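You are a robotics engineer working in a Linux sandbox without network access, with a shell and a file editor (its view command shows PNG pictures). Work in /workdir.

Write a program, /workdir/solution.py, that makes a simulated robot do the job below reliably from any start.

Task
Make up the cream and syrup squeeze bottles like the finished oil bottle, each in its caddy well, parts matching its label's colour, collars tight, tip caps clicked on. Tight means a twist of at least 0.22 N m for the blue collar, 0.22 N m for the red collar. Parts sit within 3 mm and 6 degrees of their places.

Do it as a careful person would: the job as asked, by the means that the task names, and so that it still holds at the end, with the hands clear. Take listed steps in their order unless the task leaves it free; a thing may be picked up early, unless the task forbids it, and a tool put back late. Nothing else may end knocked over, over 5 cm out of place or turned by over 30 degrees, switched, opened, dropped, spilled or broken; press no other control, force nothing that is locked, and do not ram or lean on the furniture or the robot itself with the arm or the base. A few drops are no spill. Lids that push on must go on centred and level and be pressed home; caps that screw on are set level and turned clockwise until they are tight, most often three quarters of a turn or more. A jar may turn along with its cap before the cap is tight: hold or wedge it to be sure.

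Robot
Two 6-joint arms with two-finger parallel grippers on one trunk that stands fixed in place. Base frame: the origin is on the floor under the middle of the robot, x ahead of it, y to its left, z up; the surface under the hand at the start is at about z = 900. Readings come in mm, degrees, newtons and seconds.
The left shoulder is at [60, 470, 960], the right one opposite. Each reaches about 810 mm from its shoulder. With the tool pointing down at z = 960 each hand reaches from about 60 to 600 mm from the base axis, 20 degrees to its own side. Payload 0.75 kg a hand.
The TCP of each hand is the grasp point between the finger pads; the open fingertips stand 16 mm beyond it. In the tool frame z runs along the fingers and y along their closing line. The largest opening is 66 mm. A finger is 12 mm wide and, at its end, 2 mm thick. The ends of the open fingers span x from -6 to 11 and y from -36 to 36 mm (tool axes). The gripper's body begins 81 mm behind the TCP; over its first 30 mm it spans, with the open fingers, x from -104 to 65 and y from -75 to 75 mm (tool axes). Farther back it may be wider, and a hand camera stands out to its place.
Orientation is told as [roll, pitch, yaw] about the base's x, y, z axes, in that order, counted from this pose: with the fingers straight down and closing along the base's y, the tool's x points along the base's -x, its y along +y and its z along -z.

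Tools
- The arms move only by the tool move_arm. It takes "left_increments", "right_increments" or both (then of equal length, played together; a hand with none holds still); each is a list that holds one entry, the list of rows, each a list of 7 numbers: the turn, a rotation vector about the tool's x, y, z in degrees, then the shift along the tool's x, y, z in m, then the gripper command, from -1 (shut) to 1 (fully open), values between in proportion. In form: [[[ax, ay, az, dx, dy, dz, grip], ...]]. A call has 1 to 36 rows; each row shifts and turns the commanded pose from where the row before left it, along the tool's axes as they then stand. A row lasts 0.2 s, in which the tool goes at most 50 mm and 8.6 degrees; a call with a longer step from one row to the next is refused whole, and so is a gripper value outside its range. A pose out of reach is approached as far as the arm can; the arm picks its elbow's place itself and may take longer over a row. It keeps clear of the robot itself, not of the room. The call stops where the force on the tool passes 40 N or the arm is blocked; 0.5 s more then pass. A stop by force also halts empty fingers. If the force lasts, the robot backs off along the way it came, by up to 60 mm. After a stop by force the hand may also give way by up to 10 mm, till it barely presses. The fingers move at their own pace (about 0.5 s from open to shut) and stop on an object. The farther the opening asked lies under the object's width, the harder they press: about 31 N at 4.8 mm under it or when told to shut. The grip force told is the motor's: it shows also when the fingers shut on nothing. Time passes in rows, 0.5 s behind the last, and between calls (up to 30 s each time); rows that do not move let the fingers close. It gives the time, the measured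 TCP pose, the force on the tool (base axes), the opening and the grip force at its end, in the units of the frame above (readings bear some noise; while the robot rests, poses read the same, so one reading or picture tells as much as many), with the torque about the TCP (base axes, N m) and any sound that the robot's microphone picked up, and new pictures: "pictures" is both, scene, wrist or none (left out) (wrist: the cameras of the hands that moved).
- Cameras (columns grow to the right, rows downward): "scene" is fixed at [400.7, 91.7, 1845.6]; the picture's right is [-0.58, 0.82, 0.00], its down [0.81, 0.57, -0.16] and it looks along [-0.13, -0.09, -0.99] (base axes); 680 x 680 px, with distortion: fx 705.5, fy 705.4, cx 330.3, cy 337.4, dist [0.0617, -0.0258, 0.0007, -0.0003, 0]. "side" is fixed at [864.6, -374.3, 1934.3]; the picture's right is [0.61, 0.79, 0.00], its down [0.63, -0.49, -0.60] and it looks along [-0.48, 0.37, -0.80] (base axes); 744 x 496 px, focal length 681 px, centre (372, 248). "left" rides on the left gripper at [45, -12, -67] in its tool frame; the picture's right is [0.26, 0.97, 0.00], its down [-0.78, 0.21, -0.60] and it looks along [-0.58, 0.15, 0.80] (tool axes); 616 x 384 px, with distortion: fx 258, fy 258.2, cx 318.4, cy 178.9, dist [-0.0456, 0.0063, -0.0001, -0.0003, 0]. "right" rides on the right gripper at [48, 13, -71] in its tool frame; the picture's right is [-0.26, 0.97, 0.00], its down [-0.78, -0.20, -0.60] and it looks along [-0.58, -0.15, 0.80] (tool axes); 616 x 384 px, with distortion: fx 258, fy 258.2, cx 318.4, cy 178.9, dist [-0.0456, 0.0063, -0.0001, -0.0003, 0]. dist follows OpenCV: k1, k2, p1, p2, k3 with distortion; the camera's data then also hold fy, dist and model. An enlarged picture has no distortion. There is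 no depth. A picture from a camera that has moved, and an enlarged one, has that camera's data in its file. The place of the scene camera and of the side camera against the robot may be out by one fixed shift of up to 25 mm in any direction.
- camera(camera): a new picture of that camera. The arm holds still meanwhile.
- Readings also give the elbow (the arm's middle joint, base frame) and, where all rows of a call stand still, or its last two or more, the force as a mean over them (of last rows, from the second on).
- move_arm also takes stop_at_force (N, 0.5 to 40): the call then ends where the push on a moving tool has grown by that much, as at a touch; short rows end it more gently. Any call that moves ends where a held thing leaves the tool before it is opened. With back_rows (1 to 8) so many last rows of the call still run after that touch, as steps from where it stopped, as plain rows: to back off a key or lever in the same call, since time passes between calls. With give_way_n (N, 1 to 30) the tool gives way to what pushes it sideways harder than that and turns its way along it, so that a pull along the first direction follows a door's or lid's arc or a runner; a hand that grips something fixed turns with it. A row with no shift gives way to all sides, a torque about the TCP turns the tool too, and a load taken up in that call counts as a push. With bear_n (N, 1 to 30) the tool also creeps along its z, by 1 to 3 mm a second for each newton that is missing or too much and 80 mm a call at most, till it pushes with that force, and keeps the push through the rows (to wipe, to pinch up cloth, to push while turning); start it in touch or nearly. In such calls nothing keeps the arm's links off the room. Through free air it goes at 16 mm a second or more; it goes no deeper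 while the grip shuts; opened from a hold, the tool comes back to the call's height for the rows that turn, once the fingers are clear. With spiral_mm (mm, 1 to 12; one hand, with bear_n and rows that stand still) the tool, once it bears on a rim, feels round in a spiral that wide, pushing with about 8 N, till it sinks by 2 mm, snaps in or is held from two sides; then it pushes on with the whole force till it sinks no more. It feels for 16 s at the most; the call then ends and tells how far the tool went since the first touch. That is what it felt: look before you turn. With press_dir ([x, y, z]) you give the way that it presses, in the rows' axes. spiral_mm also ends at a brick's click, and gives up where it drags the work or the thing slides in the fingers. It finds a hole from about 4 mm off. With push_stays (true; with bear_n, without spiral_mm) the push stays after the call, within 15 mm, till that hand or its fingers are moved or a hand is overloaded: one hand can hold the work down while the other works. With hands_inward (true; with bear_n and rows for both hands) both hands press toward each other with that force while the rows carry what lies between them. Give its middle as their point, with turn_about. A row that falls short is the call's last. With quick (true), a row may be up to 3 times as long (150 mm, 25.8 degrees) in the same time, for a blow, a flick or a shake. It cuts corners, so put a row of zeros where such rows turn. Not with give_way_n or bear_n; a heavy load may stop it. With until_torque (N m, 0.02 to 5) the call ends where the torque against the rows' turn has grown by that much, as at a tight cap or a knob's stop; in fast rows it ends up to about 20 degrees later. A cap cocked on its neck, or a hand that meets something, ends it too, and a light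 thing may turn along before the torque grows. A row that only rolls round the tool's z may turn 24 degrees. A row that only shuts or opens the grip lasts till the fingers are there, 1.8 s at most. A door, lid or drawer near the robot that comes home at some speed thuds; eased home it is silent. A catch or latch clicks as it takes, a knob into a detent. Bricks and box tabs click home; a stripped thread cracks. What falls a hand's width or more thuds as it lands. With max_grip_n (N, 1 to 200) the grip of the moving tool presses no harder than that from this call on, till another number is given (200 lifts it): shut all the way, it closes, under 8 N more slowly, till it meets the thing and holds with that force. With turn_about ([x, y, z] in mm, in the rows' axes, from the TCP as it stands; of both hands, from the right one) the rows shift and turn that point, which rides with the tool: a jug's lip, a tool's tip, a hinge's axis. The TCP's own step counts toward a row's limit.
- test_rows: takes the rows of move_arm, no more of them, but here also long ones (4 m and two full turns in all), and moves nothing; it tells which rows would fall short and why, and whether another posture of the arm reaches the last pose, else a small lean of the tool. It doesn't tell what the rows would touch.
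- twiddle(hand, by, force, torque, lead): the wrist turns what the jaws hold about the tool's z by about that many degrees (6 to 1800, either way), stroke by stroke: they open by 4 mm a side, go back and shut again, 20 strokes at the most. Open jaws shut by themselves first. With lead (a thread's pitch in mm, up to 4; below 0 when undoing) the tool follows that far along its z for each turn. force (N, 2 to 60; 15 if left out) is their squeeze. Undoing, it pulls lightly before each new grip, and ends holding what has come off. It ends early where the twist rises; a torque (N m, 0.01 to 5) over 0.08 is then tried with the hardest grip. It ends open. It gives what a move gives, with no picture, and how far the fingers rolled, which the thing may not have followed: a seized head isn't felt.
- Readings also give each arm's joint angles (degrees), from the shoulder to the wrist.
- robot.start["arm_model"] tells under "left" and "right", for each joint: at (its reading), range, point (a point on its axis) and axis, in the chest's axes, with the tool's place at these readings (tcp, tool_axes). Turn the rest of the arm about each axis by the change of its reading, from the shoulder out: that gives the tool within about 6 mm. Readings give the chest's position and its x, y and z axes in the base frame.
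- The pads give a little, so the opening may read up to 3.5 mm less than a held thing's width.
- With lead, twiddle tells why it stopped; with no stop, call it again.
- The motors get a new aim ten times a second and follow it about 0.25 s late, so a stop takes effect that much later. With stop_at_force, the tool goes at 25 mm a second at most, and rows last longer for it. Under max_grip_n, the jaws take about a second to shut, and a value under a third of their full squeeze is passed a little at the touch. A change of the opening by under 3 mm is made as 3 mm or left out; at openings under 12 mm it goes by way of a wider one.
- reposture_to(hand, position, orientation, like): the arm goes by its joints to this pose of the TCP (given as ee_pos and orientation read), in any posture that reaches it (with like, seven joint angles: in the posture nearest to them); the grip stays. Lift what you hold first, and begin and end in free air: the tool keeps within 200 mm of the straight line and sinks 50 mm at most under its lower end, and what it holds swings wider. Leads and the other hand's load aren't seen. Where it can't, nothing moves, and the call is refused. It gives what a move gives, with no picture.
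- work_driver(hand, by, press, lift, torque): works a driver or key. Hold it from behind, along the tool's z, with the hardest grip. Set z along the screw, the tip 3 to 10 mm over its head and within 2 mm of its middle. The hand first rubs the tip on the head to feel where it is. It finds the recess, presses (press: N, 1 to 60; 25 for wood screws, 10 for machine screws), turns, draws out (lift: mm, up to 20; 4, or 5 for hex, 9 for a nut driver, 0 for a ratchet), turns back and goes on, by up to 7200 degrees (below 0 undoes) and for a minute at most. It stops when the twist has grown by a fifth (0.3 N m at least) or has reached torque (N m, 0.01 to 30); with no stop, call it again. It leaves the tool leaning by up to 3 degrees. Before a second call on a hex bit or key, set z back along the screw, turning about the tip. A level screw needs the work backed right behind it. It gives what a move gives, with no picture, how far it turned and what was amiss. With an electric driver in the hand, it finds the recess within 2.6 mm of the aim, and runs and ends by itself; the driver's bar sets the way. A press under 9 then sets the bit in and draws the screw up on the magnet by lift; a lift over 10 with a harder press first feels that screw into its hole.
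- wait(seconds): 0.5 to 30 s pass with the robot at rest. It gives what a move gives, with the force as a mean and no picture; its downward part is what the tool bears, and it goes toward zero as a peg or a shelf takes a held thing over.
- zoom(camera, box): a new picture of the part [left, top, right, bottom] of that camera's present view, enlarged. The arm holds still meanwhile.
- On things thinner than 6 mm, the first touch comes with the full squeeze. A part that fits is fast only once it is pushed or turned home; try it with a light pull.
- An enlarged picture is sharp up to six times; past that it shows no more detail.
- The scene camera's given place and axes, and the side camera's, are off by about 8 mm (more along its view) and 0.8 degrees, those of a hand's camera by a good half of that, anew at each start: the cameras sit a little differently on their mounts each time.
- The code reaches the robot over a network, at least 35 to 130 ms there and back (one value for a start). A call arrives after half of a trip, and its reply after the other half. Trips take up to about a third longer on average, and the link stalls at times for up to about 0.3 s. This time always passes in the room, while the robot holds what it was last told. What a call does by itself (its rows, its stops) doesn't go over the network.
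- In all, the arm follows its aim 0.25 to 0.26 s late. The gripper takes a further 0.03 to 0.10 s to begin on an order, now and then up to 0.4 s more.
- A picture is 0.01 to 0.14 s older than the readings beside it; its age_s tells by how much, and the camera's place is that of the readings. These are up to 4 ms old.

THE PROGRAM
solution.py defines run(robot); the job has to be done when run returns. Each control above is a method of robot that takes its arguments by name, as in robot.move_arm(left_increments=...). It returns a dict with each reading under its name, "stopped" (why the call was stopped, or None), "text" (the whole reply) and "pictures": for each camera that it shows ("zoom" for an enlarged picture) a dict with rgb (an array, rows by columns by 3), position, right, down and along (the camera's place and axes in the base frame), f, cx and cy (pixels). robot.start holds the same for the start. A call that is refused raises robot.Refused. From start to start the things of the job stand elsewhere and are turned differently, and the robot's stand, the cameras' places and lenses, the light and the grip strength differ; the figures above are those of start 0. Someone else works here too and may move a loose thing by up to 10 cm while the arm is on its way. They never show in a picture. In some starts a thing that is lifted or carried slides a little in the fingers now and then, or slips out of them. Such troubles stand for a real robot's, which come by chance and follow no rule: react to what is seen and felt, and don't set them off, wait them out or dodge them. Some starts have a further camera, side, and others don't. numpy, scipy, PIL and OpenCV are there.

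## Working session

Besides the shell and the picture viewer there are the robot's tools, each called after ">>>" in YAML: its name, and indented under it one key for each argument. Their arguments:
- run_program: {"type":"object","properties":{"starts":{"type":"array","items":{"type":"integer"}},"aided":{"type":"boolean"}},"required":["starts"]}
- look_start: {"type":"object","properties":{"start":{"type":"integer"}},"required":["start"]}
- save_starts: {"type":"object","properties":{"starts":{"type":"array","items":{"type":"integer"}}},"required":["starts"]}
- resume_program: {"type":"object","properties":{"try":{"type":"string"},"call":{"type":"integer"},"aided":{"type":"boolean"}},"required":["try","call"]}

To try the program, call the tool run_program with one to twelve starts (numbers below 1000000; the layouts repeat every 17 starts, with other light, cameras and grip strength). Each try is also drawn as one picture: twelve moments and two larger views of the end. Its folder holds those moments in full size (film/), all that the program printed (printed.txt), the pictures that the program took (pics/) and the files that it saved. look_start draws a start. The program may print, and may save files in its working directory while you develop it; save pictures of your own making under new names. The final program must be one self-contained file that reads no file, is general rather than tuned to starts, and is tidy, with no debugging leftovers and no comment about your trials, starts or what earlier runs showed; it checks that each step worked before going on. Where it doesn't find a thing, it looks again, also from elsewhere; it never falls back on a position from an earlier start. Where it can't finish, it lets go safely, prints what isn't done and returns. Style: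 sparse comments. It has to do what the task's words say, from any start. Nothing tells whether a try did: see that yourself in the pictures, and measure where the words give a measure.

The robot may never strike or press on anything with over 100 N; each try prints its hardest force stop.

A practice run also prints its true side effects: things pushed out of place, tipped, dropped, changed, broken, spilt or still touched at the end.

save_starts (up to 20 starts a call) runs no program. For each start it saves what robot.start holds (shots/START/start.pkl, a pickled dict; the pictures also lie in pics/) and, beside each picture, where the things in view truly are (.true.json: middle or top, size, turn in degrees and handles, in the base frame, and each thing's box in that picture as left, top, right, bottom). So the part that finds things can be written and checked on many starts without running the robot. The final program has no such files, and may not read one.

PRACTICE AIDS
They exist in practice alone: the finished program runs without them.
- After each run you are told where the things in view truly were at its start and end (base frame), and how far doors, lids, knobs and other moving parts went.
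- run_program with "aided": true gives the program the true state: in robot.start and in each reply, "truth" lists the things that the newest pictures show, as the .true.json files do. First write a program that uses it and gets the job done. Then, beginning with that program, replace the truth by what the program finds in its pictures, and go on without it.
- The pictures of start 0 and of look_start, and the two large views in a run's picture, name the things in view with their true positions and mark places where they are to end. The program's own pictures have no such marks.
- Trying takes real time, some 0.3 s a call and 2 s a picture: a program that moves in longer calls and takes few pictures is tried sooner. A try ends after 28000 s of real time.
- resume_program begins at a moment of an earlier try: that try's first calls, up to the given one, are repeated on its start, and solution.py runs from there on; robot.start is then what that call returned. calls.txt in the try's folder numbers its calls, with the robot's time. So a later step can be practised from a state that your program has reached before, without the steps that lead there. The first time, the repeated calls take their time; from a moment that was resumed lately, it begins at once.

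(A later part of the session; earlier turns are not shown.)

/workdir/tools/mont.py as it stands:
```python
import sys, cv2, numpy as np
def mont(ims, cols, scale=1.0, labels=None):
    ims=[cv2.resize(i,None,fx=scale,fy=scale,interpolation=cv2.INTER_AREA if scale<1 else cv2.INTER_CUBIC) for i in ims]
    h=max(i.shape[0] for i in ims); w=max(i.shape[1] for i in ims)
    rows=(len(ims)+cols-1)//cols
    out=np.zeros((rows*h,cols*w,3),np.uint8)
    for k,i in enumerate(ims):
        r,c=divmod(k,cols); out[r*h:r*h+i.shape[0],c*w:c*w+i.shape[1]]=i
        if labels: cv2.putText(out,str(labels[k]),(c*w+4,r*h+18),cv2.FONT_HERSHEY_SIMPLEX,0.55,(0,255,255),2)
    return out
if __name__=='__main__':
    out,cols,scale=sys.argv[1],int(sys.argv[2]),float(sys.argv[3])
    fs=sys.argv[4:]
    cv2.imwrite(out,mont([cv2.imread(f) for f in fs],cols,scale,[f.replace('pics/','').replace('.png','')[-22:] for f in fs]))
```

```bash
cd /workdir && fs=""; for s in $(seq 400 411); do f=$(ls runs/029_start$s/pics/*_left.png runs/029_start$s/pics/*_right.png | sort -t/ -k4 -n | tail -1); fs="$fs $f"; done; echo $fs; python tools/mont.py view/final029.png 3 0.85 $fs; cat dev/t22.py; cat tools/res.sh; cat dev/hook.py
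```

```text
runs/029_start400/pics/575_right.png runs/029_start401/pics/606_left.png runs/029_start402/pics/606_right.png runs/029_start403/pics/593_left.png runs/029_start404/pics/567_left.png runs/029_start405/pics/557_right.png runs/029_start406/pics/582_right.png runs/029_start407/pics/576_left.png runs/029_start408/pics/570_left.png runs/029_start409/pics/582_left.png runs/029_start410/pics/591_left.png runs/029_start411/pics/584_left.png
"""twist over idle in the last strokes of each collar"""
import glob,re,sys,numpy as np
for d in sorted(sum((glob.glob('/workdir/runs/%s*'%p) for p in sys.argv[1:]),[])):
    L=open(d+'/log.txt').read().split('\n'); idx=[i for i,l in enumerate(L) if '] == ' in l]+[len(L)]
    for a,b in zip(idx,idx[1:]):
        if '== tighten' not in L[a]: continue
        M=[]
        for l in L[a:b]:
            m=re.search(r'\] +[lr] \d+ \[(.*?)\] miss.*Tz (\S+) w(\S+)',l)
            if m: M.append((float(m.group(1).split()[3]),float(m.group(2)),float(m.group(3))))
        shut=[i for i,m in enumerate(M) if m[2]<42]
        if not shut: continue
        f=shut[0]; j=f-1
        while not all(M[k][0]<M[k-1][0]-1 for k in range(j-5,j+1)): j-=1
        idle=np.array(M[j-6:j+1]); strokes=[]
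        for i in shut:
            if i-1 not in shut: strokes.append([])
            strokes[-1].append(M[i][1]-np.interp(-M[i][0],-idle[:,0],idle[:,1]))
        print(d[-3:],L[a].split()[4][0],len(strokes),'w%.1f'%M[shut[-1]][2],' '.join('%.2f'%t for t in strokes[-2][-3:]),'|',' '.join('%.2f'%t for t in strokes[-1][-9:]))
#!/bin/sh
# res.sh [checkpoint file]: point solution.py at the dev build
if [ -n "$1" ]; then echo "import sys; sys.path.insert(0,'/workdir/dev')
import hook
run=hook.resume('/workdir/runs/$1')" > /workdir/solution.py
else echo "import sys; sys.path.insert(0,'/workdir/dev')
import hook
run=hook.wrap_run()" > /workdir/solution.py; fi
/workdir/build.sh
"""dev logging around the real program"""
from dbg import *
import traceback,re
V=dict(moves=True)
class Rec:
    def __init__(s,robot): s.r=robot; s.start=robot.start; s.Refused=robot.Refused; s.n=0; s.truth={}; s.log=[]; s.t=0; s.pics=0; s.note(robot.start)
    def note(s,r):
        if r.get('truth'): s.truth.update(truths(r['truth']))
        s.t=r.get('time_s',s.t); s.pics+=len(r.get('pictures',{}))
    def __getattr__(s,k):
        if k.startswith('__'): raise AttributeError(k)
        f=getattr(s.r,k)
        def g(**kw):
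            r=f(**kw); s.n+=1; s.note(r); s.log.append((k,kw,{a:b for a,b in r.items() if a!='pictures'}))
            t=r.get('text','')
            if r.get('stopped') or 'heard' in t: say('!! stopped=%s'%r.get('stopped'),'|',' '.join(l for l in t.split('\n') if not l.startswith(('left_','right_','chest','time_s')))[:400])
            return r
        return g
R=None; LOGF=None; K=[0]; LAST=[None]
def say(*a,loud=False):
    line='[%d %.0fs] '%(R.n,R.t)+' '.join(map(str,a)); LOGF.write(line+'\n'); LOGF.flush()
    if loud: print(line)
def short(n): w=n.split(); return w[0][0]+w[-1][:3]
def patch(cls,name):
    def deco(f):
        old=getattr(cls,name); setattr(cls,name,lambda *a,**k:f(old,*a,**k))
    return deco
@patch(Fit,'run')
def _(old,f):
    q=old(f); f.q=q; LAST[0]=f; return q
@patch(Eyes,'register')
def _(old,e,view,names):
    m=e.model
    if view.arm: m.set_arm(view.camera,*view.arm)
    rel=lambda:{n:(inv(m.pose(view.camera))@m.pose(n))[:3,3] for n in THINGS if n in m.things}
    b=rel(); seen,absent=old(e,view,names); a=rel(); f=LAST[0]; K[0]+=1
    say('  pic%d %s'%(K[0],view.camera),' '.join('%s:%.2f/%.1f'%(short(n),q,norm(a[n]-b[n]) if n in a else 0) for n,q in f.q.items()),'S%.0f'%sum(l.pull for l in f.lines.values()),'FAILED %s'%{n:round(float(v),2) for n,v in absent.items()} if absent else '')
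    cv2.imwrite('dbg/%03d.jpg'%K[0],paint(f,text='%d'%K[0])); return seen,absent
@patch(Eyes,'confirm')
def _(old,e,view,name,pose,*a,**k):
    ok=old(e,view,name,pose,*a,**k); K[0]+=1; f=LAST[0]; say('  pic%d confirm'%K[0],view.camera,name,pose[:3,3],ok,'%.2f'%f.q.get(name,0)); cv2.imwrite('dbg/%03d.jpg'%K[0],paint(f,text='%d'%K[0])); return ok
@patch(Arm,'follow')
def _(old,a,places,*b,**k):
    old(a,places,*b,**k)
    say('    %s %d'%(a.side[0],len(places)),a.place.round(1),'miss',a.miss(),'turn %.1f'%norm(turn_between(hand_pose(a.place),a.pose())),'F',a.force,'Tz %.2f'%a.torque[2],'w%.1f'%a.opening,''.join('+' if w>0 else '-' for w in a.way),'T' if (b and b[0]) or k.get('touching') else '')
def tr(n):
    t=R.truth.get(n); return '' if not t else 'true %s z%s yaw %.0f tilt %.0f'%(t['centre'][:2],t['foot_top_z'][0],t['yaw'],t['tilt'])
def state(j,n):
    m=j.model; T=m.pose(n); L=m.local(n); say('   ',n,'in',m.parent[n],'local',L[:3,3],'lean %.1f'%lean(L),'| at',T[:3,3],'lean %.1f'%lean(T),'|',tr(n))
@patch(Hands,'look')
def _(old,j,arm,name,*w):
    try: return old(j,arm,name,*w)
    finally:
        if name: state(j,name)
@patch(Arm,'bear_down')
def _(old,a,angle):
    old(a,angle); say('    bear %.1f'%angle,'miss',a.miss(),'F',a.force,a.snapped)
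@patch(Eyes,'retrace')
def _(old,e,view,name):
    ok=old(e,view,name); K[0]+=1; f=LAST[0]; say('  pic%d retrace'%K[0],view.camera,name,ok,'%.2f'%f.q.get(name,0)); cv2.imwrite('dbg/%03d.jpg'%K[0],paint(f,text='%d'%K[0])); return ok
def save(j,tag):
    rb=j.eyes.robot; holders=[j,j.eyes,*j.arms.values()]
    for h in holders: h.robot=None
    pickle.dump((j,R.n,R.truth,K[0]),open('ck_%d.pkl'%R.n,'wb'))
    for h in holders: h.robot=rb
    say('== %s (checkpoint %d)'%(tag,R.n),'real %.0fs cpu %.0fs pics %d'%(time.time()-T0,time.process_time(),R.pics))
for nm in('transfer','tighten','click','survey','prepare','inspect'):
    def mk(nm):
        @patch(Job,nm)
        def _(old,j,*a,**k):
            save(j,nm+' '+' '.join(x if isinstance(x,str) else str({p:(round(float(v),1) if isinstance(v,float) else v.height if p=='grip' else v[:2,3] if isinstance(v,np.ndarray) else v) for p,v in vars(x).items()}) if hasattr(x,'cost') else '' for x in a)); return old(j,*a,**k)
    mk(nm)
@patch(Trouble,'__init__')
def _(old,t,*a): old(t,*a); say('TROUBLE',*a)
def load(fn):
    j,R.n,tr0,K[0]=pickle.load(open(fn,'rb')); R.truth={**tr0,**R.truth}
    for h in(j,j.eyes,*j.arms.values()): h.robot=R
    for a in j.arms.values(): vars(a).setdefault('snapped',False); vars(a).setdefault('hold',None)
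    vars(j).setdefault('lost',set())
    return j
NOSIDE=lambda r:'left' in r.start.get('pictures',{}) and int(r.start['left_ee_pos'][0]*10)%2==0
def wrap_run(main=None):
    def run(robot):
        global R,LOGF,T0
        R=Rec(robot)
        if NOSIDE(robot): R.start=dict(robot.start,pictures={k:v for k,v in robot.start['pictures'].items() if k!='side'})
        LOGF=open('log.txt','w'); T0=time.time(); os.makedirs('dbg',exist_ok=True)
        say('cameras',list(R.start.get('pictures',{})))
        try: (main or sol.run)(R)
        except Exception as e: say('CRASH',repr(e),[(f.name,f.lineno) for f in traceback.extract_tb(e.__traceback__) if not f.filename.endswith('hook.py') or f is traceback.extract_tb(e.__traceback__)[-1]],loud=True)
        finally: say('end real %.0fs cpu %.0fs pics %d'%(time.time()-T0,time.process_time(),R.pics),loud=True); pickle.dump(R.log,open('log.pkl','wb'))
    return run

def resume(fn):
    def main(r):
        j=load(fn)
        if not j.order: j.prepare()
        j.assemble(); j.attempt(j.inspect,tries=2); j.attempt(j.park); print('done',sorted(j.done))
    return wrap_run(main)

def resync(j):
    for a in j.arms.values():
        a.read(R.start); j.model.set_arm(a.side,a.q,a.opening)
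        try: a.halt('resync')
        except Trouble: pass
```

View /workdir/view/final029.png

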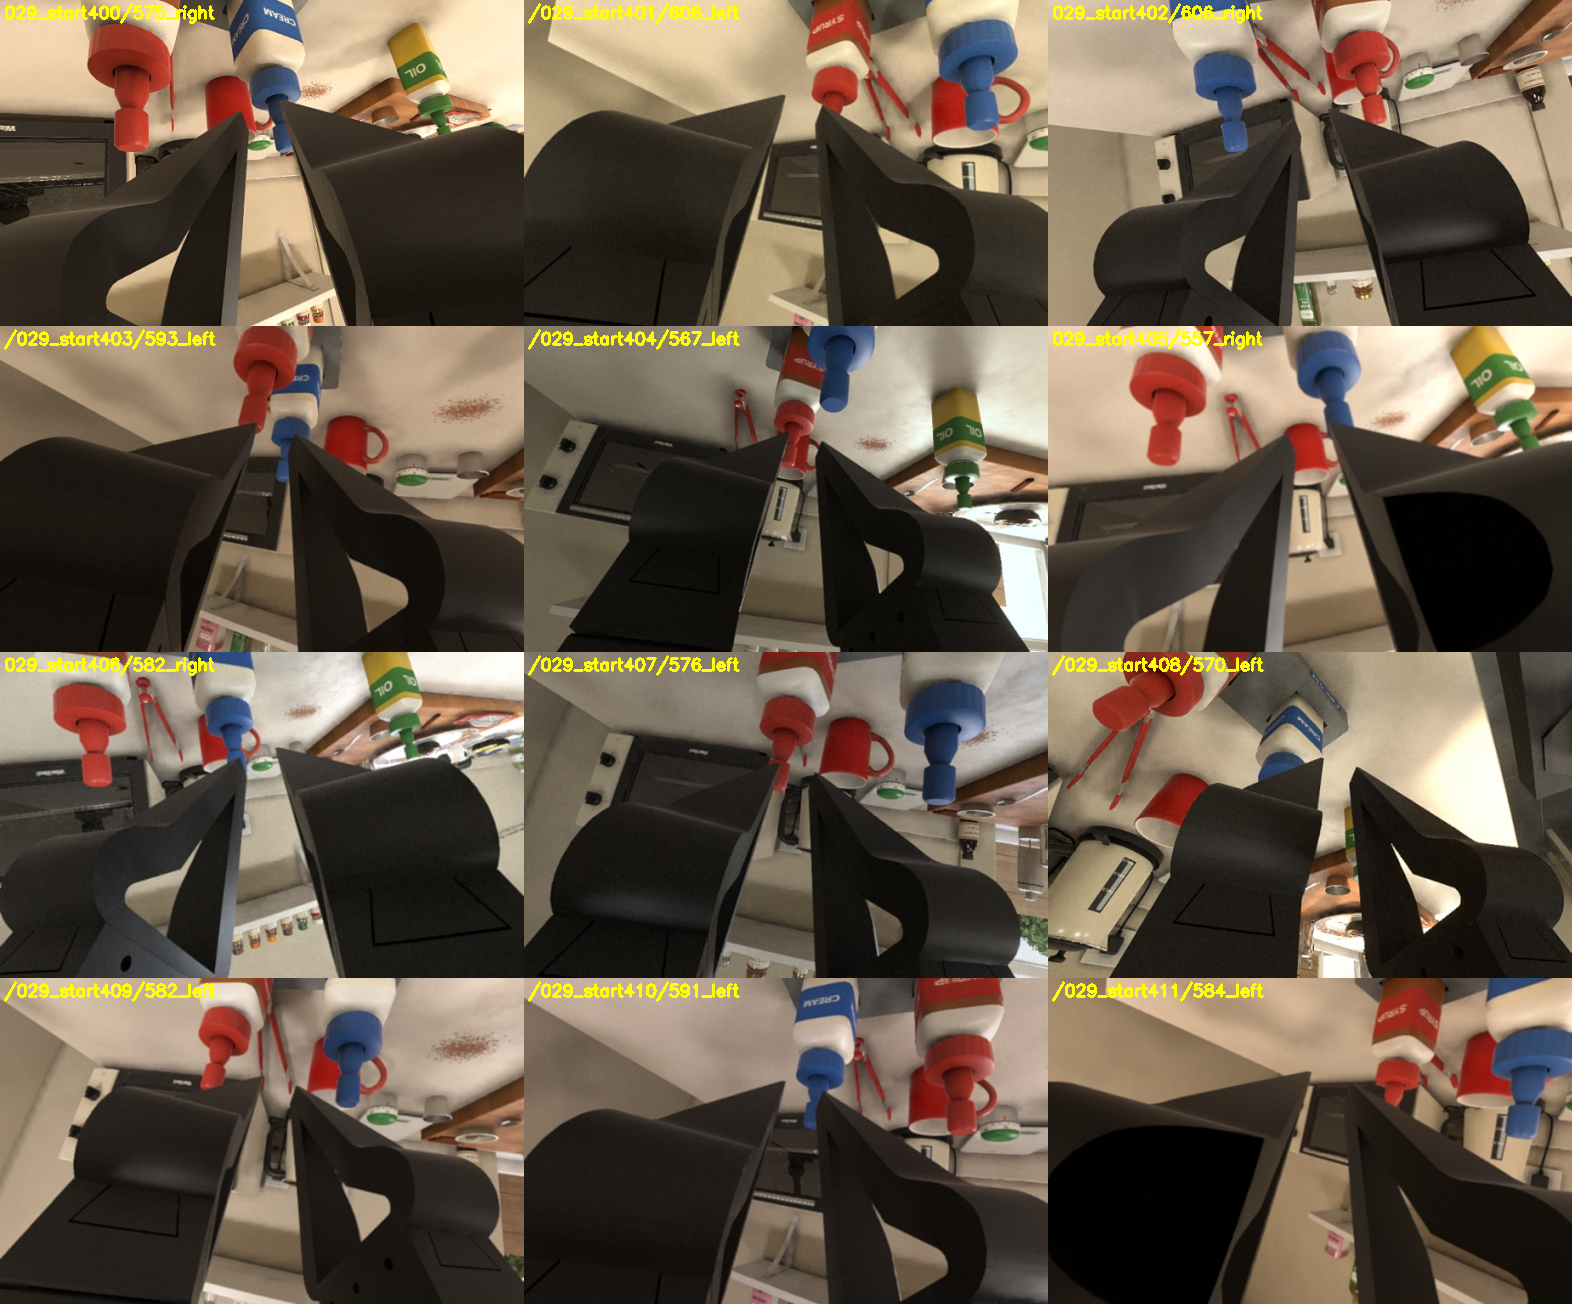

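```bash
cd /workdir && python - <<'E'
import numpy as np
D={400:((470,37,-95),(473,86),(466,-10)),401:((445,30,-91),(446,78),(444,-18)),402:((511,-59,71),(495,-105),(527,-14)),403:((422,-1,172),(469,-8),(374,6)),404:((370,168,-9),(323,175),(418,160)),405:((400,-188,-82),(394,-141),(406,-236)),406:((430,-5,-97),(436,44),(424,-52)),407:((449,52,-72),(435,98),(464,7)),408:((427,89,-88),(425,137),(428,40)),409:((486,64,-88),(485,111),(488,16)),410:((444,110,86),(440,62),(447,158)),411:((508,-29,-79),(499,18),(517,-76))}
for s,(c,a,b) in D.items():
    r=np.exp(-1j*np.radians(c[2])); print(s,[np.round((complex(*p)-complex(*c[:2]))*r,1) for p in (a,b)])
E
python tools/mont.py view/f403.png 4 0.6 runs/029_start403/film/0[0-7]*.png runs/029_start404/film/0[0-7]*.png; ls runs/029_start403/pics | grep -E "scene.png|side.png" | tr '\n' ' '; echo; ls runs/029_start404/pics | grep -E "scene.png|side.png" | tr '\n' ' '; grep -l -i heard runs/029_start4*/calls.txt | head -3
```

```text
400 [np.complex128(-49.1-1.3j), np.complex128(47.2+0.1j)]
401 [np.complex128(-48+0.2j), np.complex128(48-0.2j)]
402 [np.complex128(-48.7+0.2j), np.complex128(47.8-0.5j)]
403 [np.complex128(-47.5+0.4j), np.complex128(48.5-0.3j)]
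404 [np.complex128(-47.5-0.4j), np.complex128(48.7-0.4j)]
405 [np.complex128(-47.4+0.6j), np.complex128(48.4-0.7j)]
406 [np.complex128(-49.4-0j), np.complex128(47.4-0.2j)]
407 [np.complex128(-48.1+0.9j), np.complex128(47.4+0.4j)]
408 [np.complex128(-48-0.3j), np.complex128(49-0.7j)]
409 [np.complex128(-47+0.6j), np.complex128(48+0.3j)]
410 [np.complex128(-48.2+0.6j), np.complex128(48.1+0.4j)]
411 [np.complex128(-47.9+0.1j), np.complex128(47.9-0.1j)]
000_scene.png 000_side.png 005_scene.png 018_side.png 
000_scene.png 000_side.png 006_scene.png 018_side.png 
```

View /workdir/view/f403.png

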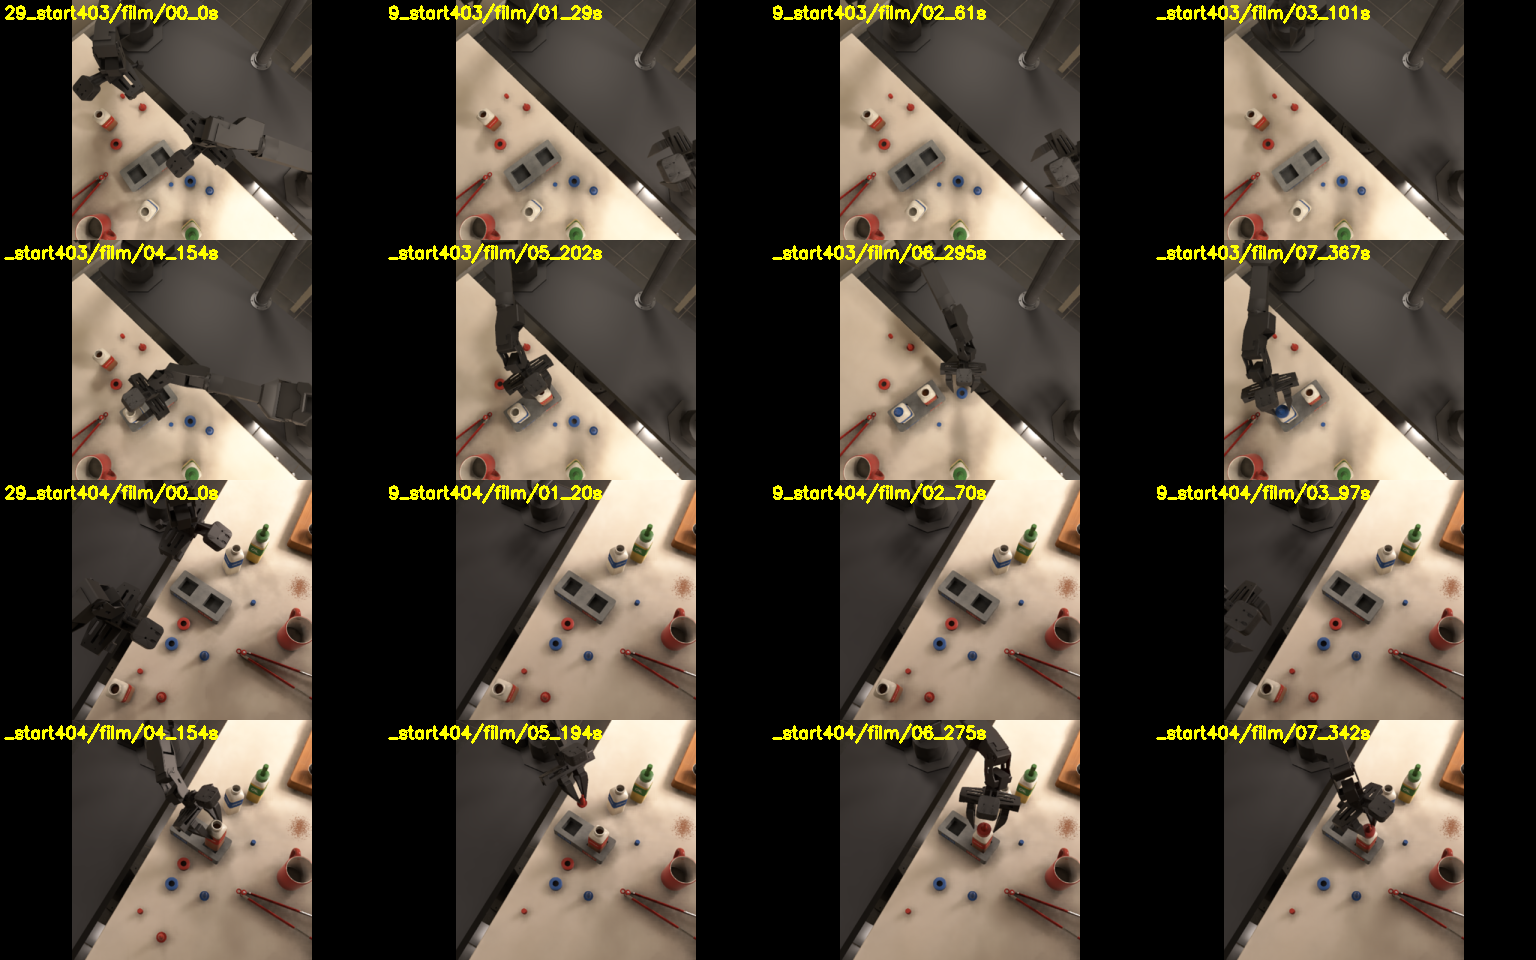

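```bash
cd /workdir && python tools/mont.py view/f404.png 5 0.6 runs/029_start404/film/0[7-9]*.png runs/029_start404/film/1*.png; cmp solution.py runs/029_start400/solution.py && echo same
```

```text
same
```

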